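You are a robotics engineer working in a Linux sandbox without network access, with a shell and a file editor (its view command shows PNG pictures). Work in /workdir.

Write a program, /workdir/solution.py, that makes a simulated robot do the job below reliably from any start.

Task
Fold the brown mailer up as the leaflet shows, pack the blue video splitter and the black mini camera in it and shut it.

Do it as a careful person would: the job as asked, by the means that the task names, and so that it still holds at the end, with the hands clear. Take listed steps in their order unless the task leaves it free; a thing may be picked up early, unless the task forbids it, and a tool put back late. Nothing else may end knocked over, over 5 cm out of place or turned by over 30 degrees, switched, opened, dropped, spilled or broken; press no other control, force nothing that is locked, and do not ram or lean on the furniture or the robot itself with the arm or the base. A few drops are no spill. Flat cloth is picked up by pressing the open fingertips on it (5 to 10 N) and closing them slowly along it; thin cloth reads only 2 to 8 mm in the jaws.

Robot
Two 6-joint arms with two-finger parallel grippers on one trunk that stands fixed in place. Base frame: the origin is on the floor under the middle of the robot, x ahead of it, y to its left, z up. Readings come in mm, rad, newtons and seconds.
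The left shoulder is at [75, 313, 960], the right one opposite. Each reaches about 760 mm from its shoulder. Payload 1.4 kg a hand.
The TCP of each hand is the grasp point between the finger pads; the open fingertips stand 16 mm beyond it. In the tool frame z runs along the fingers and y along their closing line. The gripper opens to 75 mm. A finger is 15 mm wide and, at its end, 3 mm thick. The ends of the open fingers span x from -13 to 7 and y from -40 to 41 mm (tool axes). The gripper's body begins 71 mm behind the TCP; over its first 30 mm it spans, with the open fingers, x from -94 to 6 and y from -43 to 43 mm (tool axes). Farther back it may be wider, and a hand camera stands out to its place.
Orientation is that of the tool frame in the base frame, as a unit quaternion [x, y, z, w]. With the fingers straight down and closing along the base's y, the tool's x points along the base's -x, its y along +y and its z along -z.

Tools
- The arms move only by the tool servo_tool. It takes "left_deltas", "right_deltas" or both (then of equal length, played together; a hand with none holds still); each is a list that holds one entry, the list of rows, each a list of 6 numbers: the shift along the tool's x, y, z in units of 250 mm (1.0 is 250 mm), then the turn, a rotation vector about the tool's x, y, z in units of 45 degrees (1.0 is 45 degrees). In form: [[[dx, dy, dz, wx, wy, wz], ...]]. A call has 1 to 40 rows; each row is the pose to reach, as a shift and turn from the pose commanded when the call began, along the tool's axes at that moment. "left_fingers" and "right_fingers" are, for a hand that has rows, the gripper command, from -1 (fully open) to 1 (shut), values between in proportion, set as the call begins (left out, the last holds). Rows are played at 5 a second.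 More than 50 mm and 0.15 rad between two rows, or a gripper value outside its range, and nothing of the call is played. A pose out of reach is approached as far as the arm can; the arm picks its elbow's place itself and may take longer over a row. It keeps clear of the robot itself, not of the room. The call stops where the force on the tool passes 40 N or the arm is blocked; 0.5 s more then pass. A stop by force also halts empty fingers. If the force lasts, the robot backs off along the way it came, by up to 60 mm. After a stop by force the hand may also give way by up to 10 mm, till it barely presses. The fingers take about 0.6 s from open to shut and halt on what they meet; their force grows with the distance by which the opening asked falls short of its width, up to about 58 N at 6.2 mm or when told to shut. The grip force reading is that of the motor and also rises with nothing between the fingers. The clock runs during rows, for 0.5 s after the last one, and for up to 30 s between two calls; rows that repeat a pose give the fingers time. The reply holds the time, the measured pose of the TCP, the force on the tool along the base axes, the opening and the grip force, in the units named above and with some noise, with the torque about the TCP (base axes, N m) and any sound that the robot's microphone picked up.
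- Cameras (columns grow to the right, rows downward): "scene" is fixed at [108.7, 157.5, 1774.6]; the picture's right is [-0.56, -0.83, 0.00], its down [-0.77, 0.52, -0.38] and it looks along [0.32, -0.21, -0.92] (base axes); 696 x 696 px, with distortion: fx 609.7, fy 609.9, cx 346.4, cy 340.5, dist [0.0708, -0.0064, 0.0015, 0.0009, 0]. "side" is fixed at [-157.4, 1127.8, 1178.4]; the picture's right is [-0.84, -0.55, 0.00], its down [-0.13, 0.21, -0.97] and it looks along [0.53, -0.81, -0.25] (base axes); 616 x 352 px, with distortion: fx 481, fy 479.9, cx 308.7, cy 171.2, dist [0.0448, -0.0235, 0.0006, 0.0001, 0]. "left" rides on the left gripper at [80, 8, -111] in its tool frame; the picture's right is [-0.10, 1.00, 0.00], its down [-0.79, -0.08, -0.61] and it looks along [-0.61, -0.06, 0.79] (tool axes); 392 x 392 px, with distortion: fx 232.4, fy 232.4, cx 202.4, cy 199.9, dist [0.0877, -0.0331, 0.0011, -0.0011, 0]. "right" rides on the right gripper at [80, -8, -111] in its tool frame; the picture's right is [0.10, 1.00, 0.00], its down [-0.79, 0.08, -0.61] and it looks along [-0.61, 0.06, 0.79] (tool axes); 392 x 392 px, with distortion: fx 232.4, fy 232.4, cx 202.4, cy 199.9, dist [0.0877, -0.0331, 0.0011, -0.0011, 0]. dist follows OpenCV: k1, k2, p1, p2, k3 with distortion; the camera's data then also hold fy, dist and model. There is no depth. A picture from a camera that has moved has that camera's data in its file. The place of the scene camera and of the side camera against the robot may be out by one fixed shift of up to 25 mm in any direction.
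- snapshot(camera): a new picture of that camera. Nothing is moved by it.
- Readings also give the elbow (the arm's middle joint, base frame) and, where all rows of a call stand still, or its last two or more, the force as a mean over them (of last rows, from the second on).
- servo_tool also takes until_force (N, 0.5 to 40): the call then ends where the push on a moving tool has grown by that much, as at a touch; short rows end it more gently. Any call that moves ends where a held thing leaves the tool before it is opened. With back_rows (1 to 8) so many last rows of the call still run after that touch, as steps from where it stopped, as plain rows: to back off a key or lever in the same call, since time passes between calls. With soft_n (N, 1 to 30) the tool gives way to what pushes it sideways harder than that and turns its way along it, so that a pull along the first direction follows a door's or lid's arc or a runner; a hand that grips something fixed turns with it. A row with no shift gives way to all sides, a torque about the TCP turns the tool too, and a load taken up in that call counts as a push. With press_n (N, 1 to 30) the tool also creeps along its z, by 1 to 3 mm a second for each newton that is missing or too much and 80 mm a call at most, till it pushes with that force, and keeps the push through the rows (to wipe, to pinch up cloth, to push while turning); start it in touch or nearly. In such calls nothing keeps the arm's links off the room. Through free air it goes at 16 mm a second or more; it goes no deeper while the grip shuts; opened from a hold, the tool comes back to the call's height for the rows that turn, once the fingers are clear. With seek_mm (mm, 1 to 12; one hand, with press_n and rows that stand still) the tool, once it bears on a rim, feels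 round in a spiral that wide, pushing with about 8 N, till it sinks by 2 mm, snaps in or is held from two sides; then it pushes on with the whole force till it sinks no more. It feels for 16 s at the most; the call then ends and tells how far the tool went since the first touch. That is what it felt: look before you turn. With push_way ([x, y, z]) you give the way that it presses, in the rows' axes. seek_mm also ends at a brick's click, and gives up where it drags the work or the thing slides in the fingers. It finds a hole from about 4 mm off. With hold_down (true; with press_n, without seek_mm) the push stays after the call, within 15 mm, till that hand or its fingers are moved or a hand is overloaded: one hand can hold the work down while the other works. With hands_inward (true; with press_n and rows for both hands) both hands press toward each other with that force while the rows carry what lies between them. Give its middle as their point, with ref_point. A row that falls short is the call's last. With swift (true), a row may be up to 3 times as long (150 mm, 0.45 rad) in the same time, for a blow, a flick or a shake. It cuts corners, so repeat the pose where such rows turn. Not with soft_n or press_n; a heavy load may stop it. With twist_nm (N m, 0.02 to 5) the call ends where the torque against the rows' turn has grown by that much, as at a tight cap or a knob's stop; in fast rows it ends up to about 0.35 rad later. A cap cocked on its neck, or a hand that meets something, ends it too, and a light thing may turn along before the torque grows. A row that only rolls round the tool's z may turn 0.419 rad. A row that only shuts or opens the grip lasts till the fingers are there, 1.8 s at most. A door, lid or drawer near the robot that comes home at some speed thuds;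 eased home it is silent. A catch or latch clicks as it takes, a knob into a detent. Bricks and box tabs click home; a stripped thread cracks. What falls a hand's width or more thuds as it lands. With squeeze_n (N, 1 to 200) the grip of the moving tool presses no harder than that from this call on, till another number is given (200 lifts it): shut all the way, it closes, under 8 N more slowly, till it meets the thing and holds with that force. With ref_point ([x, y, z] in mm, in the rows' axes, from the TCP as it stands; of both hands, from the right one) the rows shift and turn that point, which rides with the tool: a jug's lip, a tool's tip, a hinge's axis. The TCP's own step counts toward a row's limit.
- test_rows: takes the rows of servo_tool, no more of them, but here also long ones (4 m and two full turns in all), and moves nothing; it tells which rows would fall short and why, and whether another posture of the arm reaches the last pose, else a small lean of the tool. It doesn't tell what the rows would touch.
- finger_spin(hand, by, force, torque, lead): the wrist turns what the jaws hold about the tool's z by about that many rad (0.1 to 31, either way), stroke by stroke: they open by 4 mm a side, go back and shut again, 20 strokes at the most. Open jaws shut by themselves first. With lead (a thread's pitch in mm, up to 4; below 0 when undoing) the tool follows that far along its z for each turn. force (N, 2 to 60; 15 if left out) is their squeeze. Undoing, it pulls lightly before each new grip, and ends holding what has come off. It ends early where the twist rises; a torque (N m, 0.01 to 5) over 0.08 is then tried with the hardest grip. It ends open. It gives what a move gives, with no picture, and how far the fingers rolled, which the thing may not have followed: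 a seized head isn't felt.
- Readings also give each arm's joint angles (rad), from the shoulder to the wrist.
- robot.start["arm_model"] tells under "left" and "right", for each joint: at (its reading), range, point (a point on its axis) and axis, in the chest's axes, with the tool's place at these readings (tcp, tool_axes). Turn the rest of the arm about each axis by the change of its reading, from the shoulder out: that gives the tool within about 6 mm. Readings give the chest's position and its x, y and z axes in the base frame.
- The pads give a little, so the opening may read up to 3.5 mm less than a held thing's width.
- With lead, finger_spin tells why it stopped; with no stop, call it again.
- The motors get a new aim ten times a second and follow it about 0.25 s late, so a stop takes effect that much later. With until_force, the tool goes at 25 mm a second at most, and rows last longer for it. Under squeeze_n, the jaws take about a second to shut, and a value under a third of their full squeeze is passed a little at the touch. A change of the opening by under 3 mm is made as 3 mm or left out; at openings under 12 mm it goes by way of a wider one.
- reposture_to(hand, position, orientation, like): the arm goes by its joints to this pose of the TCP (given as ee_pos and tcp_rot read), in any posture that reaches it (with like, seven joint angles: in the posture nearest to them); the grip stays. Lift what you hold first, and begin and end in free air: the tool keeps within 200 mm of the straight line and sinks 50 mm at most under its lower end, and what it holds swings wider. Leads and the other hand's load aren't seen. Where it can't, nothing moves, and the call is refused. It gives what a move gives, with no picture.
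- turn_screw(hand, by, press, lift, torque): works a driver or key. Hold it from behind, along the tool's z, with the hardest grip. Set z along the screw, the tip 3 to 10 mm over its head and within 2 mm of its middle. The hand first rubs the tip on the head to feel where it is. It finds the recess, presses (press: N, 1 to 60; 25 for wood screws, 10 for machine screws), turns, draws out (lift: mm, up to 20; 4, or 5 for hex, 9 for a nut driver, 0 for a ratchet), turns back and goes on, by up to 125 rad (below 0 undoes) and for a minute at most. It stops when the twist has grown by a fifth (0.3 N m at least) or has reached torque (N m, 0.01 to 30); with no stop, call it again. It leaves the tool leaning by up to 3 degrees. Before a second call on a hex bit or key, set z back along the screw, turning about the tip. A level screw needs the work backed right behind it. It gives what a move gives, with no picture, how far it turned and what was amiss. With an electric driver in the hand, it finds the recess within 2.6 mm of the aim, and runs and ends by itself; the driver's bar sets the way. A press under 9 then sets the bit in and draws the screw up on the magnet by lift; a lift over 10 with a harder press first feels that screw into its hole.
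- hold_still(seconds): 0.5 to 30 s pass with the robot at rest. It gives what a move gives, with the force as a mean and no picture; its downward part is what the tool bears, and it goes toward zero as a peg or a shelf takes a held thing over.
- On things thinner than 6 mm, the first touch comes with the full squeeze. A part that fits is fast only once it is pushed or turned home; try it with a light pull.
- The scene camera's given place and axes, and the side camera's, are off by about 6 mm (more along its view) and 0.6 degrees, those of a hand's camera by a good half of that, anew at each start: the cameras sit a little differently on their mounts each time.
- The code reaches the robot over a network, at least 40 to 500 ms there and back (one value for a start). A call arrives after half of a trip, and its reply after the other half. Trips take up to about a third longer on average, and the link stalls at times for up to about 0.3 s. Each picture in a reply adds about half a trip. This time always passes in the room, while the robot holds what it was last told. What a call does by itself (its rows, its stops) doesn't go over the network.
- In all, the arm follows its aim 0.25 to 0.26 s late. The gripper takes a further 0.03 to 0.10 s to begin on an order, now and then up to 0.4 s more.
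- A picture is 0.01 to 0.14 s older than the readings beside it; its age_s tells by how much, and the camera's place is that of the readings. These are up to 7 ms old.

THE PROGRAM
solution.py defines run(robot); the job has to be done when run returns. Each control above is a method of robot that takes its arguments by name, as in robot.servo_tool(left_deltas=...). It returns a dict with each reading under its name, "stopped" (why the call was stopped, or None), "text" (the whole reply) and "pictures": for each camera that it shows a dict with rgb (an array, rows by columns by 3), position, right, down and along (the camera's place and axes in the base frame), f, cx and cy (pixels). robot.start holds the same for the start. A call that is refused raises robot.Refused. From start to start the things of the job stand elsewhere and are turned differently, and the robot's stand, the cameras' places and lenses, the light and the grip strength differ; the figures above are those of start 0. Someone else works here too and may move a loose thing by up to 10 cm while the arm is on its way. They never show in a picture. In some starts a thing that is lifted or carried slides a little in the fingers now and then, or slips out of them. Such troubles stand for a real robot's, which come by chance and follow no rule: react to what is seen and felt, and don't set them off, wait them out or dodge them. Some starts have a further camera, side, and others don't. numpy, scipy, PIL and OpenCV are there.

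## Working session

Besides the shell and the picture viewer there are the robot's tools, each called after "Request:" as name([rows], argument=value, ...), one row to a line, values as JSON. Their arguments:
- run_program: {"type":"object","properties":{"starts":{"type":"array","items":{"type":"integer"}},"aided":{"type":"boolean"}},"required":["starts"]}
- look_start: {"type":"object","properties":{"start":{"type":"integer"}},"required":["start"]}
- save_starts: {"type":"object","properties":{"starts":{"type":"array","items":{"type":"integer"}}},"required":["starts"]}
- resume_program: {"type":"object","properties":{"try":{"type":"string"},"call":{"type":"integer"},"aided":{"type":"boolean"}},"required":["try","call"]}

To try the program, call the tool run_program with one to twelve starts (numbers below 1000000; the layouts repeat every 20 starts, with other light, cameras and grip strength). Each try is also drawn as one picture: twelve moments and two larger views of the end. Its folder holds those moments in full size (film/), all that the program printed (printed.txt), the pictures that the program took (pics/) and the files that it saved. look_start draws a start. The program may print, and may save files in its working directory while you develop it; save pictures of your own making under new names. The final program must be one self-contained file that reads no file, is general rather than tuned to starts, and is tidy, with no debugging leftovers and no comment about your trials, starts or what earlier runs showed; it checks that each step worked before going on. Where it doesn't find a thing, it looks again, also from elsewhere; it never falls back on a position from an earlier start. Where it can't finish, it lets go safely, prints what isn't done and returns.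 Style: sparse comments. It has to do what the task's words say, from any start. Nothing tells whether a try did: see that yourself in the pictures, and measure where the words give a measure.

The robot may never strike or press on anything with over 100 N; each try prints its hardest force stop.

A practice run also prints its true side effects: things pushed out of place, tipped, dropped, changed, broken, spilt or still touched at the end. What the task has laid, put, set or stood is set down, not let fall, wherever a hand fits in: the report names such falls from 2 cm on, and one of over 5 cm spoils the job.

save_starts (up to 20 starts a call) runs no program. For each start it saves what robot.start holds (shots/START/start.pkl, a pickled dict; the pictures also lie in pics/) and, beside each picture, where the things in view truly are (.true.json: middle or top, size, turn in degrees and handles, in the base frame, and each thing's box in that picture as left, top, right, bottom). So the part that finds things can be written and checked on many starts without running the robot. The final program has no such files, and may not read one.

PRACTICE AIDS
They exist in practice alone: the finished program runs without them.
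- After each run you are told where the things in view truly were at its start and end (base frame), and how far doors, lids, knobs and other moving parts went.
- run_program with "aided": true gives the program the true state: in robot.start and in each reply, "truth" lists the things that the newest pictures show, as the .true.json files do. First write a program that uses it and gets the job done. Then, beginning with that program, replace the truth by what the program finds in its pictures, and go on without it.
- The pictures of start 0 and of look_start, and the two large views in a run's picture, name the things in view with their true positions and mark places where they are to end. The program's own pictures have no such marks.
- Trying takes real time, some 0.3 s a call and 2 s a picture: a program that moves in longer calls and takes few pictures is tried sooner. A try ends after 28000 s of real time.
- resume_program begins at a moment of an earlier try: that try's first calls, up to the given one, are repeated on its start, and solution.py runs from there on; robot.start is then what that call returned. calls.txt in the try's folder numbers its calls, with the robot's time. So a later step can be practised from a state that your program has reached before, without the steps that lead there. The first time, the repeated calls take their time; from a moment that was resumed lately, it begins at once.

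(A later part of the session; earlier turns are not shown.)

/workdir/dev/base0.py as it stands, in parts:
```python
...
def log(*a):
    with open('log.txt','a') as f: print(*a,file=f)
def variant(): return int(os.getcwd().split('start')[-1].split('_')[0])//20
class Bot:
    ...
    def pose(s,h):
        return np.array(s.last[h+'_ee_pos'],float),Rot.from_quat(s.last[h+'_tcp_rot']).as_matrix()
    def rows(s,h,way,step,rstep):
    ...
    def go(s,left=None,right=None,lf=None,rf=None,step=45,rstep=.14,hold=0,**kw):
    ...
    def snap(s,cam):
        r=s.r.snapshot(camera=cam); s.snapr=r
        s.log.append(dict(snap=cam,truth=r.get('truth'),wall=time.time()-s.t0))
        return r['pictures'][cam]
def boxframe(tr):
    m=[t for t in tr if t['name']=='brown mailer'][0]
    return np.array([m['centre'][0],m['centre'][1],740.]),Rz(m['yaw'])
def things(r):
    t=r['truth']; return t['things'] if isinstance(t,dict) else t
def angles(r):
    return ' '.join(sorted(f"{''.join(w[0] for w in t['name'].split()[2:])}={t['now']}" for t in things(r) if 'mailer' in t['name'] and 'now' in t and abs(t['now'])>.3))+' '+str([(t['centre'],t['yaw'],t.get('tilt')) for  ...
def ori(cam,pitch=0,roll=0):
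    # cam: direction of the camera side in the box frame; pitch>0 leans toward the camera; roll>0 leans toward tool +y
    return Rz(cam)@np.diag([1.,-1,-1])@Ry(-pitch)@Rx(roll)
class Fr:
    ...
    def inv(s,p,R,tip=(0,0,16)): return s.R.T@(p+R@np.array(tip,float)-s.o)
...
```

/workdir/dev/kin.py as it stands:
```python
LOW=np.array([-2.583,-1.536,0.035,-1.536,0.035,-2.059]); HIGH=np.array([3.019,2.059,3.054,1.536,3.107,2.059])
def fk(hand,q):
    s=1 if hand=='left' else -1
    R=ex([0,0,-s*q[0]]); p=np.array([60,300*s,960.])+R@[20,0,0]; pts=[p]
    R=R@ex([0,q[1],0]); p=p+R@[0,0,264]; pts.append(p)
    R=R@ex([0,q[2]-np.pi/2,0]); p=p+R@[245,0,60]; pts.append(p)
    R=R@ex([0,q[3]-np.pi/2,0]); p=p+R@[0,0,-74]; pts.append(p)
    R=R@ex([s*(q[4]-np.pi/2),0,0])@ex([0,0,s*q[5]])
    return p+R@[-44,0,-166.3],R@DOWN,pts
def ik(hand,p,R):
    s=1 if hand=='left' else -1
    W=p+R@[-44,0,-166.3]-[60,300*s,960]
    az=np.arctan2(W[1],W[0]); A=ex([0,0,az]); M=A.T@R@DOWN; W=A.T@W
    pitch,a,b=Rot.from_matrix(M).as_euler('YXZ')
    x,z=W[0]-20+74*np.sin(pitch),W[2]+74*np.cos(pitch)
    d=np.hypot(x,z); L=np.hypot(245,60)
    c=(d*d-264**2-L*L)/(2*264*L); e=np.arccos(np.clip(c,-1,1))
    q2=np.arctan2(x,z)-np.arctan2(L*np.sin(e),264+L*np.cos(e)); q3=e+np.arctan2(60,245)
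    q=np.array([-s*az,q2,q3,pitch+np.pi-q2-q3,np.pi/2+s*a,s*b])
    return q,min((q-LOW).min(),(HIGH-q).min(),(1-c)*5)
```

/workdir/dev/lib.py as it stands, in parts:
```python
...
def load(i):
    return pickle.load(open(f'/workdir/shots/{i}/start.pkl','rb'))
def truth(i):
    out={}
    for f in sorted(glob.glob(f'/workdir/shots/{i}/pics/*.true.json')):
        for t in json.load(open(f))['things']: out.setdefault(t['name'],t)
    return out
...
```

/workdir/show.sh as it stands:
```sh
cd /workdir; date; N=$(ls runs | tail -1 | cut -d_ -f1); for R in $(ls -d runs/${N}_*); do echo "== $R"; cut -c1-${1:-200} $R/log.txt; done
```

```bash
sh /workdir/show.sh | sed 's/\[(\[.*//'
```

```text
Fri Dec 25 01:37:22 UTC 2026
== runs/005_start0
TEST -90 0 0 30
push 7.3 cmd [-222.   -0.   -2.] tip [-235.8    5.6    4.1] F [-4.   3.2  2. ]  
rise 9.5 cmd [-222.   -0.    8.] tip [-225.3   -1.3    4. ] F [-1.2  3.  -1.2]  
rise 10.8 cmd [-222.   -0.   14.] tip [-224.9   -3.2    9.1] F [ 0.   2.7 -1.5]  
rise 12.3 cmd [-222.   -0.   22.] tip [-224.    -5.6   14.6] F [-1.3  1.  -1.2]  
TEST -90 0 12 30
push 17.3 cmd [-222.   -0.   -2.] tip [-247.1    4.3   -0.6] F [-6.8  5.9 -0.5]  
rise 19.5 cmd [-222.   -0.    8.] tip [-247.4    4.     1.1] F [-5.   0.9 -1.9] low=0.5 
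rise 20.8 cmd [-222.   -0.   14.] tip [-247.2    4.1    8.3] F [-4.2  3.2 -0.9] liw=1.0 low=2.5 lwt=1.2 
rise 22.2 cmd [-222.   -0.   22.] tip [-246.5    3.9   15.9] F [-4.6  0.7 -0.7] liw=2.4 low=4.0 lwt=2.7 
TEST -90 0 25 30
push 27.1 cmd [-222.   -0.   -2.] tip [-247.1    5.6   -0. ] F [-6.3  3.1  1. ] liw=0.8 lwt=0.7 
rise 29.3 cmd [-222.   -0.    8.] tip [-247.1    5.5    0.4] F [-6.   2.5 -1.8] liw=0.8 lwt=0.7 
rise 30.6 cmd [-222.   -0.   14.] tip [-247.3    5.3    3.7] F [-6.   2.3 -1.2] liw=0.8 low=1.3 lwt=0.7 
rise 32.1 cmd [-222.   -0.   22.] tip [-246.7    5.5   11.6] F [-5.3  1.3 -1.3] liw=2.0 low=3.1 lwt=2.3 
== runs/005_start20
TEST -70 0 0 0
push 7.6 cmd [-222.   -0.   -2.] tip [-250.1    5.8   -0.3] F [-5.7  3.4  0. ]  
rise 10.0 cmd [-222.   -0.    8.] tip [-249.9    5.8    3.5] F [-6.1  2.8 -2.3] liw=0.8 low=0.5 lwt=0.8 
rise 11.3 cmd [-222.   -0.   14.] tip [-249.3    5.7   10.1] F [-4.9  1.5 -1.4] liw=1.9 low=2.0 lwt=2.1 
rise 12.9 cmd [-222.   -0.   22.] tip [-248.7    5.8   17.2] F [-4.2  0.8 -1.5] liw=3.3 low=3.5 lwt=3.6 
TEST -90 -10 20 30
push 18.4 cmd [-222.   -0.   -2.] tip [-247.2    5.5    0.5] F [-6.6  3.8  3. ] liw=0.6 lwt=0.5 
rise 20.8 cmd [-222.   -0.    8.] tip [-247.     5.5    0.9] F [-5.1  0.5 -0.5] liw=0.6 lwt=0.5 
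rise 22.2 cmd [-222.   -0.   14.] tip [-246.9    5.7    3. ] F [-7.4  5.6 -1.9] liw=0.6 low=0.6 lwt=0.5 
rise 23.9 cmd [-222.   -0.   22.] tip [-246.8    5.4   10.8] F [-3.2 -1.9 -0.8] liw=2.0 low=2.5 lwt=2.2 
TEST -90 15 10 30
push 29.4 cmd [-222.   -0.   -2.] tip [-248.4    6.9    1.2] F [-5.4  4.  -0.1]  
rise 32.0 cmd [-222.   -0.    8.] tip [-248.1    6.8    6.2] F [-4.8  0.3 -2. ] low=1.8 
rise 33.3 cmd [-222.   -0.   14.] tip [-247.8    6.7   12.9] F [-3.9  1.2 -1.7] liw=1.5 low=3.1 lwt=1.8 
rise 34.9 cmd [-222.   -0.   22.] tip [-247.1    6.5   19.7] F [-3.   0.8 -1.9] liw=3.0 low=4.4 lwt=3.3 
== runs/005_start40
TEST 180 0 0 0
push 6.6 cmd [-222.   -0.   -2.] tip [-250.6    3.3   -0.1] F [-6.5  2.4 -0.4]  
rise 8.2 cmd [-222.   -0.    8.] tip [-249.6    3.1    9.6] F [-5.6  2.2 -1.4] liw=2.8 low=1.3 lwt=2.9 
rise 9.2 cmd [-222.   -0.   14.] tip [-249.4    3.1   15.7] F [-6.4  0.5 -2.2] liw=3.8 low=2.6 lwt=4.1 
rise 10.4 cmd [-222.   -0.   22.] tip [-222.8   -0.9   18. ] F [-0.3  1.2 -0.9]  
TEST 180 -8 0 0
push 14.2 cmd [-222.   -0.   -2.] tip [-250.4    4.7    3.9] F [-5.7  3.4 -1.2] liw=1.1 low=0.4 lwt=1.2 
rise 15.8 cmd [-222.   -0.    8.] tip [-249.4    4.4   12.2] F [-6.3  1.2 -0.8] liw=4.4 low=0.7 lwt=4.4 
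rise 16.8 cmd [-222.   -0.   14.] tip [-248.6    4.1   18.1] F [-6.   1.3 -0.4] liw=5.4 low=2.1 lwt=5.5 
rise 18.0 cmd [-222.   -0.   22.] tip [-246.8    4.    26.9] F [-4.7  0.3 -0.7] liw=7.4 low=3.6 lwt=7.7 
TEST 180 8 0 0
push 22.1 cmd [-222.   -0.   -2.] tip [-250.7    3.8   -1.1] F [-6.3  3.  -1.7]  
rise 23.6 cmd [-222.   -0.    8.] tip [-250.5    3.5    7.1] F [-5.3  0.4 -1.2] liw=1.1 low=2.1 lwt=1.3 
rise 24.6 cmd [-222.   -0.   14.] tip [-225.7    0.4   10.1] F [ 0.5 -1.2 -0.4] liw=1.0 lwt=0.9 
rise 25.9 cmd [-222.   -0.   22.] tip [-223.2   -3.6   16.2] F [-0.7  0.6 -2. ] liw=1.0 lwt=0.9 
== runs/005_start60
   TEXT ['left hand out of reach, approached as far as the arm can: row 7 (row 7: joint 4 at its end (1 is at the shoulder); short by 28.0 mm and 0.122 rad)']
TEST -90 0 55 40
   TEXT ['left hand out of reach, approached as far as the arm can: row 1 (row 1: joint 4 at its end (1 is at the shoulder); short by 34.0 mm and 0.122 rad)']
   TEXT ['left hand out of reach, approached as far as the arm can: row 7 (row 7: joint 4 at its end (1 is at the shoulder); short by 11.0 mm and 0.035 rad)']
push 5.4 cmd [-226.5   -9.9   37.9] tip [-226.5   -9.9   37.9] F [ 1.3 -1.1  0.2]  
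   TEXT ['left hand out of reach, approached as far as the arm can: row 3 (row 3: joint 4 at its end (1 is at the shoulder); short by 3.0 mm and 0.017 rad)']
rise 6.8 cmd [-225.5   -8.4   30.3] tip [-225.5   -8.4   30.3] F [ 2.1 -4.   1.2]  
   TEXT ['left hand out of reach, approached as far as the arm can: row 3 (row 3: joint 4 at its end (1 is at the shoulder); short by 4.0 mm and 0.035 rad)']
rise 8.0 cmd [-223.2   -8.7   26.9] tip [-223.2   -8.7   26.9] F [ 4.6 -6.8  1.8]  
   TEXT ['left hand out of reach, approached as far as the arm can: row 2 (row 2: joint 4 at its end (1 is at the shoulder); short by 5.0 mm and 0.035 rad)']
rise 9.0 cmd [-222.7   -7.4   25.5] tip [-222.7   -7.4   25.5] F [ 2.8 -3.2  2. ]  
   TEXT ['left hand out of reach, approached as far as the arm can: row 1 (row 1: joint 4 at its end (1 is at the shoulder); short by 28.0 mm and 0.035 rad)']
TEST -90 0 -10 30
push 14.1 cmd [-222.   -0.   -2.] tip [-241.     6.8    9.8] F [-3.6  3.2  4.4]  
rise 15.8 cmd [-222.   -0.    8.] tip [-234.6    5.2    9.6] F [-1.2  2.3  0.6]  
rise 16.8 cmd [-222.   -0.   14.] tip [-224.1    2.1    8.7] F [-0.1  1.6 -1. ]  
rise 18.0 cmd [-222.   -0.   22.] tip [-223.4   -0.3   14.6] F [-0.9  3.7 -1.7]  
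TEST -90 25 25 30
push 22.9 cmd [-222.   -0.   -2.] tip [-234.5    8.6    2.6] F [-1.9  0.5  0.6]  
rise 24.5 cmd [-222.   -0.    8.] tip [-226.1    2.9    2.9] F [-1.6  1.6 -0.4]  
rise 25.6 cmd [-222.   -0.   14.] tip [-224.6    0.1    5.8] F [-1.5  2.3 -2.2]  
rise 26.8 cmd [-222.   -0.   22.] tip [-222.8   -2.1   14.1] F [-0.8  0.9 -1.8]  
```

```bash
cd /workdir/dev; cat > dry.py <<'E'
import sys,os,pickle,numpy as np,json
sys.path.insert(0,'/workdir/dev')
from lib import load,truth
src=open('/workdir/solution.py').read(); G={}
exec(src,G); Rot=G['Rot']; ik=G['ik']; fk=G['fk']
class Fake:
    Refused=Exception
    def __init__(s,i):
        s.start=load(i%20); s.tr=list(truth(i%20).values()); s.start['truth']=s.tr; s.n=0; s.t=0
        s.P={h:(np.array(s.start[h+'_ee_pos']),Rot.from_quat(s.start[h+'_tcp_rot']).as_matrix()) for h in('left','right')}
    def rep(s):
        r=dict(s.start); r['text']=''; r['time_s']=round(s.t,1)
        for h,(p,R) in s.P.items(): r[h+'_ee_pos']=list(p); r[h+'_tcp_rot']=list(Rot.from_matrix(R).as_quat())
        return r
    def servo_tool(s,**k):
        s.n+=1
        for h in('left','right'):
            if h+'_deltas' in k:
                p0,R0=s.P[h]; worst=(9,None)
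                for i,row in enumerate(k[h+'_deltas'][0]):
                    p=p0+R0@np.array(row[:3])*250; R=R0@Rot.from_rotvec(np.array(row[3:])*np.pi/4).as_matrix()
                    q,m=ik(h,p,R)
                    if m<worst[0]: worst=(m,i,np.round(q,2),np.round(p))
                    s.P[h]=(p,R)
                if worst[0]<.05: print('call',s.n,h,'margin %.2f'%worst[0],'row',*map(lambda a:np.round(a,2).tolist(),worst[1:]))
                n=len(k[h+'_deltas'][0])
        s.t+=n*.2+.8
        return s.rep()
    def snapshot(s,camera): return s.rep()
    def hold_still(s,seconds): s.t+=seconds; return s.rep()
for i in map(int,sys.argv[1:]):
    d=f'/tmp/dry_start{i}'; os.makedirs(d,exist_ok=True); os.chdir(d); open('log.txt','w')
    f=Fake(i); G['run'](f); print('start',i,'time',round(f.t),'calls',f.n)
E
cat > e5.py <<'E'
def run(robot):
    b=Bot(robot); B=Fr(*boxframe(things(robot.start))); V=variant()%4; tip=(0,0,16)
    def rep(tag): log(tag,b.last['time_s'],'tip',B.inv(*b.pose('left'),tip),'F',B.R.T@b.last['left_ft_force'],angles(b.last))
    OR=ori(-60,10,-25); hold=(90,0)
    if V==0: # side wall
        O=lambda a:ori(-80,0,8); H=np.array([-108,0,0.]); D=np.array([-1,0,0.]); L=141.5; ways=([45,60],[40,20],[45,70,90],[70,45,25],[45,70,90,110,130],[110,90],[70,45])
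    if V==1: # front wall
        O=lambda a:ori(180,0,-8+a*.2); H=np.array([-70,-59,0.]); D=np.array([0,-1,0.]); L=68; hold=(100,30); ways=([45,60],[40,20],[45,70,90],[70,45,25],[45,70,90,110,130],[110,90],[70,45],[90,120,150,165],[130,90],[60,40])
    if V==2: # front ear
        O=lambda a:ori(-110,0,8); H=np.array([-105,-88,0.]); D=np.array([-1,0,0.]); L=54; hold=(90,-80); OR=ori(-30,10,-15); ways=([45,60],[40,20],[45,70,90],[70,45,25],[45,70,90,110,130],[110,90],[70,45],[90,120,150,165],[130,90],[60,40])
    if V==3: # back ear
        O=lambda a:ori(-90,5,8); H=np.array([-105,85,0.]); D=np.array([-1,0,0.]); L=54; hold=(90,0); ways=([45,60],[40,20],[45,70,90],[70,45,25],[45,70,90,110,130],[110,90],[70,45])
    P=lambda r,z,a=0:B(*(H+D*r+[0,0,z]),O(a),tip)
    b.go(left=[P(L+14,100),P(L+14,20)],right=[B(*hold,150,OR),B(*hold,20,OR)],lf=1,rf=1)
    b.go(left=[P(L+14,-7)],right=[B(*hold,-22,OR)],step=15); rep('land')
    b.go(left=[P(L-22,-7),P(L-22,-2)],step=12); rep('push')
    b.go(left=[P(L-22,20)],step=3); rep('rise')
    b.snap('left')
    r=L-15
    A=lambda a:P(r*np.cos(np.radians(a)),r*np.sin(np.radians(a))+2,a)
    for way in ways:
        b.go(left=[A(a) for a in way],step=15); rep(f'a{way[-1]}')
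        if way[-1] in(130,165): b.snap('left')
    b.last=robot.hold_still(seconds=5); rep('wait'); b.snap('side')
E
cat base0.py kin.py e5.py > ../solution.py; python3 dry.py 0 20 40 60
```

```text
start 0 time 32 calls 11
start 20 time 34 calls 14
start 40 time 30 calls 14
start 60 time 24 calls 11
```

Request:
run_program(starts=[0,20,40], aided=true)

```text
start 0: the program ran to its end; ended at 36 s after 15 calls; force stops 0; side effects: post box is still touched; picture: runs/006_start0/film.png
truly, at the start (base frame, mm): brown mailer middle [388.0, 78.0, 741.0], turned -107.0 degrees; blue video splitter middle [634.0, -148.0, 750.0], turned 117.0 degrees; brown mailer inside top [392.0, 77.0, 743.0], turned -107.0 degrees; black mini camera middle [640.0, 245.0, 751.0], turned -14.0 degrees; folded work shorts middle [408.0, 578.0, 764.0], turned -89.0 degrees; folded work shorts middle [402.0, 569.0, 748.0], turned -91.0 degrees; top tool cabinet drawer middle [551.0, -600.0, 872.0], slid to 0.0 (shut 0.0, open 375.0); second tool cabinet drawer middle [551.0, -600.0, 779.0], slid to 0.0 (shut 0.0, open 375.0); brown mailer left front ear middle [337.0, 230.0, 741.0], turned to -0.0 degrees (shut 90.0, open 0.0); brown mailer left inner wall middle [450.0, 286.0, 741.0], turned to 0.0 degrees (shut 90.0, open 0.0); brown mailer right inner wall middle [326.0, -129.0, 741.0], turned to 0.0 degrees (shut 90.0, open 0.0); brown mailer left wall top middle [439.0, 251.0, 741.0], turned to 0.0 degrees (shut 90.0, open 0.0); brown mailer left outer wall middle [428.0, 215.0, 741.0], turned to -0.0 degrees (shut 90.0, open 0.0); brown mailer right wall top middle [337.0, -94.0, 741.0], turned to 0.0 degrees (shut 90.0, open 0.0); third tool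 cabinet drawer middle [551.0, -600.0, 685.0], slid to 0.0 (shut 0.0, open 375.0)
truly, at the end (base frame, mm): brown mailer middle [389.0, 82.0, 741.0], turned -107.0 degrees; blue video splitter middle [634.0, -148.0, 750.0], turned 117.0 degrees; brown mailer inside top [393.0, 81.0, 743.0], turned -107.0 degrees; black mini camera middle [640.0, 245.0, 751.0], turned -14.0 degrees; brown mailer right outer wall middle [348.0, -55.0, 742.0], turned to 0.0 degrees (shut 90.0, open 0.0); brown mailer right wall top middle [338.0, -91.0, 742.0], turned to -0.0 degrees (shut 90.0, open 0.0); brown mailer right back ear middle [439.0, -70.0, 742.0], turned to 0.0 degrees (shut 90.0, open 0.0); brown mailer right front ear middle [264.0, -18.0, 742.0], turned to 0.0 degrees (shut 90.0, open 0.0); brown mailer left wall top middle [441.0, 254.0, 742.0], turned to -0.8 degrees (shut 90.0, open 0.0); brown mailer left inner wall middle [452.0, 289.0, 742.0], turned to -0.7 degrees (shut 90.0, open 0.0); brown mailer left outer wall middle [430.0, 218.0, 742.0], turned to 0.8 degrees (shut 90.0, open 0.0); brown mailer right inner wall middle [327.0, -126.0, 742.0], turned to -0.0 degrees (shut 90.0, open 0.0); brown mailer back wall middle [479.0, 55.0, 741.0], turned to 0.0 degrees (shut 90.0, open 0.0); brown mailer front wall middle [300.0, 108.0, 742.0], turned to 0.0 degrees (shut 90.0, open 0.0); brown mailer left front ear middle [339.0, 234.0, 742.0], turned to -0.0 degrees (shut 90.0, open 0.0); brown mailer left back ear middle [515.0, 181.0, 742.0], turned to 0.0 degrees (shut 90.0, open 0.0)
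truly, parts that move: top tool cabinet drawer slides from 0 (shut) to 375 (open) mm: 0 at the start, 0 to 0 on the way, 0 at the end; second tool cabinet drawer slides from 0 (shut) to 375 (open) mm: 0 at the start, 0 to 0 on the way, 0 at the end; brown mailer left front ear turns from 90 (shut) to 0 (open) degrees: -0 at the start, -0 to -0 on the way, -0 at the end; brown mailer left inner wall turns from 90 (shut) to 0 (open) degrees: 0 at the start, -0.8 to 2 on the way, -0.7 at the end; brown mailer right inner wall turns from 90 (shut) to 0 (open) degrees: 0 at the start, 0 to 0 on the way, -0 at the end; brown mailer left wall top turns from 90 (shut) to 0 (open) degrees: 0 at the start, -0.8 to 2.3 on the way, -0.8 at the end; brown mailer left outer wall turns from 90 (shut) to 0 (open) degrees: -0 at the start, -0 to 3.2 on the way, 0.8 at the end; brown mailer right wall top turns from 90 (shut) to 0 (open) degrees: 0 at the start, 0 to 0 on the way, -0 at the end

start 20: the program ran to its end; ended at 40 s after 19 calls; force stops 0; side effects: post box is still touched; picture: runs/006_start20/film.png
truly, at the start (base frame, mm): brown mailer middle [388.0, 78.0, 741.0], turned -107.0 degrees; blue video splitter middle [634.0, -148.0, 750.0], turned 117.0 degrees; brown mailer inside top [392.0, 77.0, 743.0], turned -107.0 degrees; black mini camera middle [640.0, 245.0, 751.0], turned -14.0 degrees; brown mailer left front ear middle [337.0, 230.0, 741.0], turned to -0.0 degrees (shut 90.0, open 0.0); brown mailer front wall middle [299.0, 105.0, 741.0], turned to 0.0 degrees (shut 90.0, open 0.0); brown mailer left outer wall middle [428.0, 215.0, 741.0], turned to -0.0 degrees (shut 90.0, open 0.0); brown mailer left wall top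 middle [439.0, 251.0, 741.0], turned to 0.0 degrees (shut 90.0, open 0.0); top tool cabinet drawer middle [551.0, -600.0, 872.0], slid to 0.0 (shut 0.0, open 375.0); brown mailer left inner wall middle [450.0, 286.0, 741.0], turned to 0.0 degrees (shut 90.0, open 0.0); brown mailer right front ear middle [263.0, -21.0, 741.0], turned to -0.0 degrees (shut 90.0, open 0.0); second tool cabinet drawer middle [551.0, -600.0, 779.0], slid to 0.0 (shut 0.0, open 375.0); brown mailer left back ear middle [513.0, 178.0, 741.0], turned to 0.0 degrees (shut 90.0, open 0.0); brown mailer back wall middle [477.0, 52.0, 741.0], turned to -0.0 degrees (shut 90.0, open 0.0); brown mailer right outer wall middle [347.0, -58.0, 741.0], turned to -0.0 degrees (shut 90.0, open 0.0); brown mailer right inner wall middle [326.0, -129.0, 741.0], turned to 0.0 degrees (shut 90.0, open 0.0)
truly, at the end (base frame, mm): brown mailer middle [390.0, 83.0, 741.0], turned -107.0 degrees; blue video splitter middle [634.0, -148.0, 750.0], turned 117.0 degrees; brown mailer inside top [394.0, 82.0, 743.0], turned -107.0 degrees; black mini camera middle [640.0, 245.0, 751.0], turned -14.0 degrees; brown mailer right outer wall middle [349.0, -54.0, 741.0], turned to 0.0 degrees (shut 90.0, open 0.0); brown mailer right back ear middle [440.0, -70.0, 742.0], turned to 0.0 degrees (shut 90.0, open 0.0); brown mailer left front ear middle [341.0, 235.0, 742.0], turned to -0.0 degrees (shut 90.0, open 0.0); brown mailer right wall top middle [338.0, -89.0, 742.0], turned to -0.0 degrees (shut 90.0, open 0.0); brown mailer front wall middle [302.0, 110.0, 742.0], turned to 0.1 degrees (shut 90.0, open 0.0); brown mailer right inner wall middle [327.0, -124.0, 742.0], turned to -0.0 degrees (shut 90.0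, open 0.0); brown mailer back wall middle [479.0, 56.0, 741.0], turned to 0.0 degrees (shut 90.0, open 0.0); brown mailer right front ear middle [264.0, -16.0, 742.0], turned to 0.0 degrees (shut 90.0, open 0.0); brown mailer left outer wall middle [432.0, 219.0, 742.0], turned to 0.0 degrees (shut 90.0, open 0.0); brown mailer right lid wing middle [531.0, -88.0, 742.0], turned to 0.0 degrees (shut 90.0, open 0.0); brown mailer left wall top middle [443.0, 255.0, 742.0], turned to -0.0 degrees (shut 90.0, open 0.0); brown mailer lid middle [567.0, 29.0, 742.0], turned to -0.0 degrees (shut 90.0, open 0.0)
truly, parts that move: brown mailer left front ear turns from 90 (shut) to 0 (open) degrees: -0 at the start, -0 to -0 on the way, -0 at the end; brown mailer front wall turns from 90 (shut) to 0 (open) degrees: 0 at the start, 0 to 0.1 on the way, 0.1 at the end; brown mailer left outer wall turns from 90 (shut) to 0 (open) degrees: -0 at the start, -0 to -0 on the way, 0 at the end; brown mailer left wall top turns from 90 (shut) to 0 (open) degrees: 0 at the start, 0 to 0 on the way, -0 at the end; top tool cabinet drawer slides from 0 (shut) to 375 (open) mm: 0 at the start, 0 to 0 on the way, 0 at the end; brown mailer left inner wall turns from 90 (shut) to 0 (open) degrees: 0 at the start, 0 to 0 on the way, -0 at the end; brown mailer right front ear turns from 90 (shut) to 0 (open) degrees: -0 at the start, -0 to -0 on the way, 0 at the end; second tool cabinet drawer slides from 0 (shut) to 375 (open) mm: 0 at the start, 0 to 0 on the way, 0 at the end

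start 40: the program ran to its end; ended at 28 s after 19 calls; force stops 0; side effects: post box front is still touched; picture: runs/006_start40/film.png
truly, at the start (base frame, mm): brown mailer middle [388.0, 78.0, 741.0], turned -107.0 degrees; blue video splitter middle [634.0, -148.0, 750.0], turned 117.0 degrees; brown mailer inside top [392.0, 77.0, 743.0], turned -107.0 degrees; black mini camera middle [640.0, 245.0, 751.0], turned -14.0 degrees; folded work shorts middle [408.0, 578.0, 764.0], turned -89.0 degrees; folded work shorts middle [402.0, 569.0, 748.0], turned -91.0 degrees; top tool cabinet drawer middle [551.0, -600.0, 872.0], slid to 0.0 (shut 0.0, open 375.0); second tool cabinet drawer middle [551.0, -600.0, 779.0], slid to 0.0 (shut 0.0, open 375.0); brown mailer left inner wall middle [450.0, 286.0, 741.0], turned to 0.0 degrees (shut 90.0, open 0.0); brown mailer right inner wall middle [326.0, -129.0, 741.0], turned to 0.0 degrees (shut 90.0, open 0.0); brown mailer left front ear middle [337.0, 230.0, 741.0], turned to -0.0 degrees (shut 90.0, open 0.0); brown mailer left wall top middle [439.0, 251.0, 741.0], turned to 0.0 degrees (shut 90.0, open 0.0); third tool cabinet drawer middle [551.0, -600.0, 685.0], slid to 0.0 (shut 0.0, open 375.0); brown mailer right wall top middle [337.0, -94.0, 741.0], turned to 0.0 degrees (shut 90.0, open 0.0); brown mailer left outer wall middle [428.0, 215.0, 741.0], turned to -0.0 degrees (shut 90.0, open 0.0); brown mailer right outer wall middle [347.0, -58.0, 741.0], turned to -0.0 degrees (shut 90.0, open 0.0)
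truly, at the end (base frame, mm): brown mailer middle [388.0, 78.0, 742.0], turned -107.0 degrees; blue video splitter middle [634.0, -148.0, 750.0], turned 117.0 degrees; brown mailer inside top [392.0, 77.0, 743.0], turned -107.0 degrees; black mini camera middle [640.0, 245.0, 751.0], turned -14.0 degrees; brown mailer left front ear middle [337.0, 230.0, 742.0], turned to 0.1 degrees (shut 90.0, open 0.0); brown mailer right front ear middle [263.0, -21.0, 741.0], turned to 0.0 degrees (shut 90.0, open 0.0); brown mailer front wall middle [299.0, 105.0, 741.0], turned to 0.0 degrees (shut 90.0, open 0.0); brown mailer left outer wall middle [428.0, 215.0, 742.0], turned to -0.0 degrees (shut 90.0, open 0.0); brown mailer right outer wall middle [347.0, -58.0, 742.0], turned to 0.0 degrees (shut 90.0, open 0.0); brown mailer left wall top middle [439.0, 251.0, 742.0], turned to -0.0 degrees (shut 90.0, open 0.0); brown mailer left inner wall middle [450.0, 286.0, 742.0], turned to -0.0 degrees (shut 90.0, open 0.0); brown mailer right wall top middle [337.0, -94.0, 742.0], turned to -0.0 degrees (shut 90.0, open 0.0); brown mailer right inner wall middle [326.0, -129.0, 742.0], turned to -0.0 degrees (shut 90.0, open 0.0); brown mailer right back ear middle [438.0, -74.0, 742.0], turned to 0.0 degrees (shut 90.0, open 0.0); brown mailer left back ear middle [513.0, 178.0, 742.0], turned to -0.0 degrees (shut 90.0, open 0.0); brown mailer back wall middle [477.0, 52.0, 742.0], turned to -0.0 degrees (shut 90.0, open 0.0)
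truly, parts that move: top tool cabinet drawer slides from 0 (shut) to 375 (open) mm: 0 at the start, 0 to 0 on the way, 0 at the end; second tool cabinet drawer slides from 0 (shut) to 375 (open) mm: 0 at the start, 0 to 0 on the way, 0 at the end; brown mailer left inner wall turns from 90 (shut) to 0 (open) degrees: 0 at the start, 0 to 0 on the way, -0 at the end; brown mailer right inner wall turns from 90 (shut) to 0 (open) degrees: 0 at the start, 0 to 0 on the way, -0 at the end; brown mailer left front ear turns from 90 (shut) to 0 (open) degrees: -0 at the start, -0 to 0.1 on the way, 0.1 at the end; brown mailer left wall top turns from 90 (shut) to 0 (open) degrees: 0 at the start, 0 to 0 on the way, -0 at the end; third tool cabinet drawer slides from 0 (shut) to 375 (open) mm: 0 at the start, 0 to 0 on the way, 0 at the end; brown mailer right wall top turns from 90 (shut) to 0 (open) degrees: 0 at the start, 0 to 0 on the way, -0 at the end
```

```bash
sh /workdir/show.sh | sed 's/\[(\[.*//'
```

```text
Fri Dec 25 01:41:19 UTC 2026
== runs/006_start0
land 5.0 tip [-267.1    1.9   -1. ] F [-1.  -1.5  1.9]  
push 6.7 tip [-253.1    4.3   -0.3] F [-5.9  2.   0.5]  
rise 9.2 tip [-251.8    3.9   13.1] F [-4.6  0.5 -1.5] liw=2.0 low=3.2 lwt=2.3 
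a60 12.4 tip [-174.9   -3.8  105. ] F [-0.8 -0.2 -1.3] liw=-0.8 low=0.8 lwt=-0.8 
a20 14.5 tip [-228.3    1.2   50.4] F [0.4 0.  1.4] liw=-0.8 low=0.8 lwt=-0.8 
a90 17.5 tip [-110.4    0.5  124.6] F [-0.4  4.3 -0.4] liw=-0.8 low=0.8 lwt=-0.8 
a25 20.4 tip [-223.3    1.3   60.7] F [ 1.3 -0.9  1.6] liw=-0.8 low=0.8 lwt=-0.8 
a130 24.5 tip [-26.4   1.5 105.6] F [-1.3 -2.   0.7] low=0.8 lwt=-0.8 
a90 27.1 tip [-106.6   -2.8  122.2] F [ 0.8 -1.1 -1.7] liw=-0.8 low=0.8 lwt=-0.8 
a45 29.4 tip [-197.2   -3.    95.5] F [ 1.1 -4.  -0.2] liw=-0.7 low=0.8 lwt=-0.8 
wait 35.3 tip [-197.4   -2.7   95.5] F [ 1.1 -2.5  0.8] liw=-0.7 low=0.8 lwt=-0.8 
== runs/006_start20
land 5.5 tip [ -69.3 -138.6   -0.6] F [ 1.  -3.3 11.7]  
push 7.6 tip [ -70.6 -137.3   -0.8] F [ 3.1 -8.2 10.1]  
rise 10.1 tip [ -68.2 -109.8   15.5] F [ 0.7  0.3 -2.2]  
a60 12.4 tip [-71.3 -86.9  50.1] F [-0.2 -3.6 -0.1]  
a20 14.2 tip [ -70.4 -108.2   18.9] F [ 0.5  2.2 -0.6]  
a90 16.3 tip [-69.7 -59.3  57.1] F [ 0.  -2.8  0.5]  
a25 18.6 tip [ -69.7 -107.8   22. ] F [ 0.7  3.3 -1.3]  
a130 21.6 tip [-69.3 -24.5  44.2] F [ 0.4 -5.1  0.5]  
a90 24.0 tip [-69.9 -60.3  52.8] F [ 0.4  3.2 -1.3]  
a45 25.8 tip [-70.  -96.9  37.4] F [-0.2  2.8 -0.2]  
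a165 28.4 tip [-68.7  -7.4  19.7] F [-0.6 -6.8  1.7]  
a90 31.2 tip [-70.8 -59.9  53. ] F [ 1.2  3.1 -0.1]  
a40 33.0 tip [ -70.3 -100.2   33.7] F [ 1.4  3.3 -1.3]  
wait 39.0 tip [ -70.5 -100.5   33.7] F [ 0.8  1.8 -0.2]  
== runs/006_start40
land 4.4 tip [-174.2  -84.6   -1.5] F [ 1.1 -1.1  6.9]  
push 5.8 tip [-159.1  -83.9   -0.6] F [-5.8  2.7  0.9]  
rise 8.0 tip [-140.5  -89.2   15.9] F [ 0.1 -0.8 -0.7]  
a60 9.2 tip [-124.4  -90.2   32.4] F [-0.2  1.8 -2. ]  
a20 10.2 tip [-141.2  -87.    16.4] F [ 1.2 -0.7  0.8]  
a90 11.8 tip [-107.   -89.9   37.4] F [-1.4  1.6 -2. ]  
a25 13.3 tip [-139.6  -84.8   22.7] F [ 1.  -0.8  1.5]  
a130 15.1 tip [-82.1 -86.1  34.6] F [-1.  -0.9  1. ]  
a90 16.2 tip [-104.1  -90.6   36.9] F [ 1.1  0.1 -1.7]  
a45 17.5 tip [-131.3  -87.    33.1] F [ 1.  -0.8  1.3]  
a165 19.5 tip [-69.5 -83.9  17. ] F [-0.   0.8  1.2]  
a90 21.1 tip [-105.   -92.4   37.1] F [ 0.2 -0.7 -0.4]  
a40 22.3 tip [-135.3  -88.6   29.4] F [ 0.8 -1.5  1.3]  
wait 27.9 tip [-135.5  -88.5   29.5] F [ 0.9 -1.8  1.3]  
```

```bash
cd /workdir/dev; cat > a.py <<'E'
exec(open('base0.py').read()); exec(open('kin.py').read())
np.set_printoptions(precision=2)
for r in('006_start0','006_start20','006_start40'):
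    L=[l for l in pickle.load(open(f'../runs/{r}/log.pkl','rb')) if 'rows' in l]
    print(r)
    for l in L:
        h='left'
        if h not in l['rows']: continue
        q=np.delete(l['r'][h+'_joint angles'],2); qc=ik(h,*l['cmd'][h])[0]
        rows=l['rows'][h]; dq=qc-ik(h,*rows[max(0,len(rows)-2)])[0]
        print('e',np.degrees(q-qc),'dq',np.degrees(dq).round(1),'F',l['r'][h+'_ft_force'])
    print([round(l['wall']) for l in L],[l['r']['time_s'] for l in L])
E
python3 a.py
```

```text
006_start0
e [-0.13 -0.82  0.    0.19  0.46 -0.16] dq [0. 0. 0. 0. 0. 0.] F [0.7, 1.2, 1.7]
e [-0.13 -0.72 -0.26  0.35  0.46 -0.16] dq [0. 0. 0. 0. 0. 0.] F [-1.1, 1.4, 1.9]
e [-1.5  -0.18 -0.68 -1.47  3.39 -1.63] dq [ 0.  -0.6 -0.1  0.7  0.   0. ] F [3.6, 5.1, 0.5]
e [-1.33  0.51  0.09 -3.15  3.5  -1.63] dq [ 0.  -0.3 -0.1  0.4  0.   0. ] F [1.8, 4.3, -1.5]
e [-0.24  0.65  0.58 -0.26  0.67 -0.55] dq [ 1.1 -0.9 -0.1  0.8 -0.   1.2] F [0.0, 0.8, -1.3]
e [ 0.2  -0.94  0.21  0.02  0.7   0.12] dq [-0.9  1.7  0.  -1.6  0.  -0.9] F [-0.1, -0.4, 1.4]
e [-0.16  0.64 -0.12 -0.3   0.34 -0.44] dq [ 2.  -0.5  0.2  0.   0.   2. ] F [4.2, -0.9, -0.4]
e [ 0.2  -0.72 -0.19  0.38  0.59  0.17] dq [-1.   1.6 -0.  -1.5  0.  -1.1] F [-1.2, -1.0, 1.6]
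e [-0.09 -1.03  0.    0.19 -0.17 -0.36] dq [ 1.7  0.8  0.5 -1.5  0.1  1.7] F [-1.5, 1.8, 0.7]
e [ 0.3   0.64  0.68 -0.35  0.22  0.25] dq [-2.   0.1 -0.7  0.9 -0.  -2. ] F [-1.3, -0.4, -1.7]
e [ 0.24 -0.69  0.21  0.74  0.59  0.18] dq [-1.5  1.2 -0.3 -0.7  0.  -1.5] F [-4.2, 0.1, -0.2]
[6, 9, 15, 22, 30, 37, 45, 52, 63, 74, 80] [3.4, 5.0, 6.7, 9.2, 12.4, 14.5, 17.5, 20.4, 24.5, 27.1, 29.4]
006_start20
e [-0.08 -0.14 -0.37 -0.06  0.09  0.32] dq [  0.    8.6   3.4 -11.9   0.    0. ] F [-0.7, -0.1, 0.8]
e [ 0.03 -1.36 -0.62  1.87  0.15  0.21] dq [0. 0. 0. 0. 0. 0.] F [-3.4, 0.0, 11.7]
e [ 1.09 -1.24  0.72  6.52 -1.74  1.76] dq [ 0.  -1.1 -0.2  1.3  0.   0. ] F [-8.8, -0.6, 10.1]
e [ 0.17  0.59  0.45 -0.43 -0.71  0.49] dq [ 0.  -0.6 -0.2  0.7  0.   0. ] F [0.1, -0.8, -2.2]
e [ 0.05 -0.99  0.84 -0.28  0.23 -0.06] dq [-1.1  2.9 -6.7  6.8 -0.8 -1.1] F [-3.4, 1.3, -0.1]
e [-0.45  0.68 -0.72  0.64 -0.51 -0.44] dq [ 0.7 -0.5  3.7 -5.   0.7  0.7] F [2.0, -1.1, -0.6]
e [ 0.19 -0.76  0.65 -0.45  0.26  0.38] dq [-0.6  3.1 -5.2  4.  -0.4 -0.7] F [-2.7, 0.8, 0.5]
e [-0.23  0.69 -0.25  0.07 -0.57 -0.12] dq [ 0.8 -0.8  3.9 -4.9  0.7  0.7] F [3.0, -1.6, -1.3]
e [ 0.19 -0.48  0.27 -0.29  0.22  0.58] dq [-0.4  4.1 -5.6  3.6 -0.3 -0.5] F [-5.0, 1.1, 0.5]
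e [-0.21  0.61 -0.49  0.41 -0.54 -0.14] dq [ 0.6 -3.6  5.2 -3.6  0.4  0.7] F [3.0, -1.3, -1.3]
e [-0.21  0.68 -0.4   0.39 -0.32 -0.29] dq [ 1.  -2.6  5.7 -5.5  0.7  1. ] F [2.7, -0.6, -0.2]
e [ 0.29 -1.22  1.11 -0.82  0.28  0.45] dq [-0.4  6.2 -7.8  4.6 -0.4 -0.6] F [-6.3, 2.6, 1.7]
e [-0.32  0.33 -0.09  0.12 -0.54 -0.54] dq [ 0.7 -4.9  6.6 -4.3  0.5  0.8] F [2.6, -2.1, -0.1]
e [-0.46  0.57 -0.21  0.12 -0.62 -0.43] dq [ 0.8 -1.7  4.4 -4.6  0.6  0.8] F [2.7, -2.3, -1.3]
[7, 11, 18, 23, 29, 34, 41, 47, 53, 62, 66, 75, 85, 90] [4.0, 5.5, 7.6, 10.1, 12.4, 14.2, 16.3, 18.6, 21.6, 24.0, 25.8, 28.4, 31.2, 33.0]
006_start40
e [ 0.17 -0.01 -1.04  0.27  0.28  0.  ] dq [0. 0. 0. 0. 0. 0.] F [0.0, 0.1, 0.8]
e [ 0.06 -0.7  -0.57  0.78  0.28  0.  ] dq [0. 0. 0. 0. 0. 0.] F [-1.4, -0.7, 6.9]
e [-1.18  0.26 -1.04  0.28  4.63 -1.15] dq [ 0.  -0.8 -0.1  0.9  0.   0. ] F [4.3, 4.8, 0.9]
e [-0.09  0.85 -0.21 -0.06  0.96 -0.24] dq [ 0.  -0.4 -0.1  0.5  0.   0. ] F [-0.8, 0.1, -0.7]
e [ 0.22  0.57  0.2  -0.26  0.45  0.24] dq [ 1.4 -1.  -0.2  1.  -0.1  1.4] F [1.8, -0.3, -2.0]
e [ 0.28 -0.11 -0.26  0.29  0.4   0.54] dq [-1.1  1.9  0.3 -2.1  0.1 -1.1] F [-1.0, -0.9, 0.8]
e [-0.14  0.83 -0.14  0.08  0.44 -0.09] dq [ 2.2 -0.4 -0.   0.1 -0.1  2.3] F [1.9, 0.9, -2.0]
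e [ 0.41 -0.53 -0.57  0.64  0.3   0.61] dq [-1.3  1.8  0.3 -1.9  0.1 -1.3] F [-1.1, -0.7, 1.5]
e [-0.16 -0.27 -0.37  0.53  0.39 -0.09] dq [ 2.   1.   0.3 -1.6 -0.1  2. ] F [-0.6, 1.2, 1.0]
e [ 0.38  0.83  0.09 -0.1   0.44  0.54] dq [-2.2 -0.3 -0.2  0.8  0.1 -2.3] F [-0.2, -1.1, -1.7]
e [ 0.31 -0.65 -0.13  0.38  0.31  0.62] dq [-1.2  0.8  0.1 -0.7  0.1 -1.2] F [-1.0, -0.7, 1.3]
e [-0.14 -0.59 -0.69  0.72  0.46 -0.2 ] dq [ 0.6  1.5  0.3 -1.9 -0.   0.7] F [0.8, -0.2, 1.2]
e [ 0.15  0.66  0.37 -0.1   0.33  0.32] dq [-2.1 -0.6 -0.3  1.2  0.1 -2.1] F [-0.7, 0.0, -0.4]
e [ 0.07 -0.37 -0.03  0.51  0.29  0.21] dq [-1.7  1.4  0.2 -1.4  0.1 -1.7] F [-1.7, -0.3, 1.3]
[5, 8, 11, 19, 22, 25, 29, 33, 38, 42, 45, 50, 54, 57] [3.2, 4.4, 5.8, 8.0, 9.2, 10.2, 11.8, 13.3, 15.1, 16.2, 17.5, 19.5, 21.1, 22.3]
```

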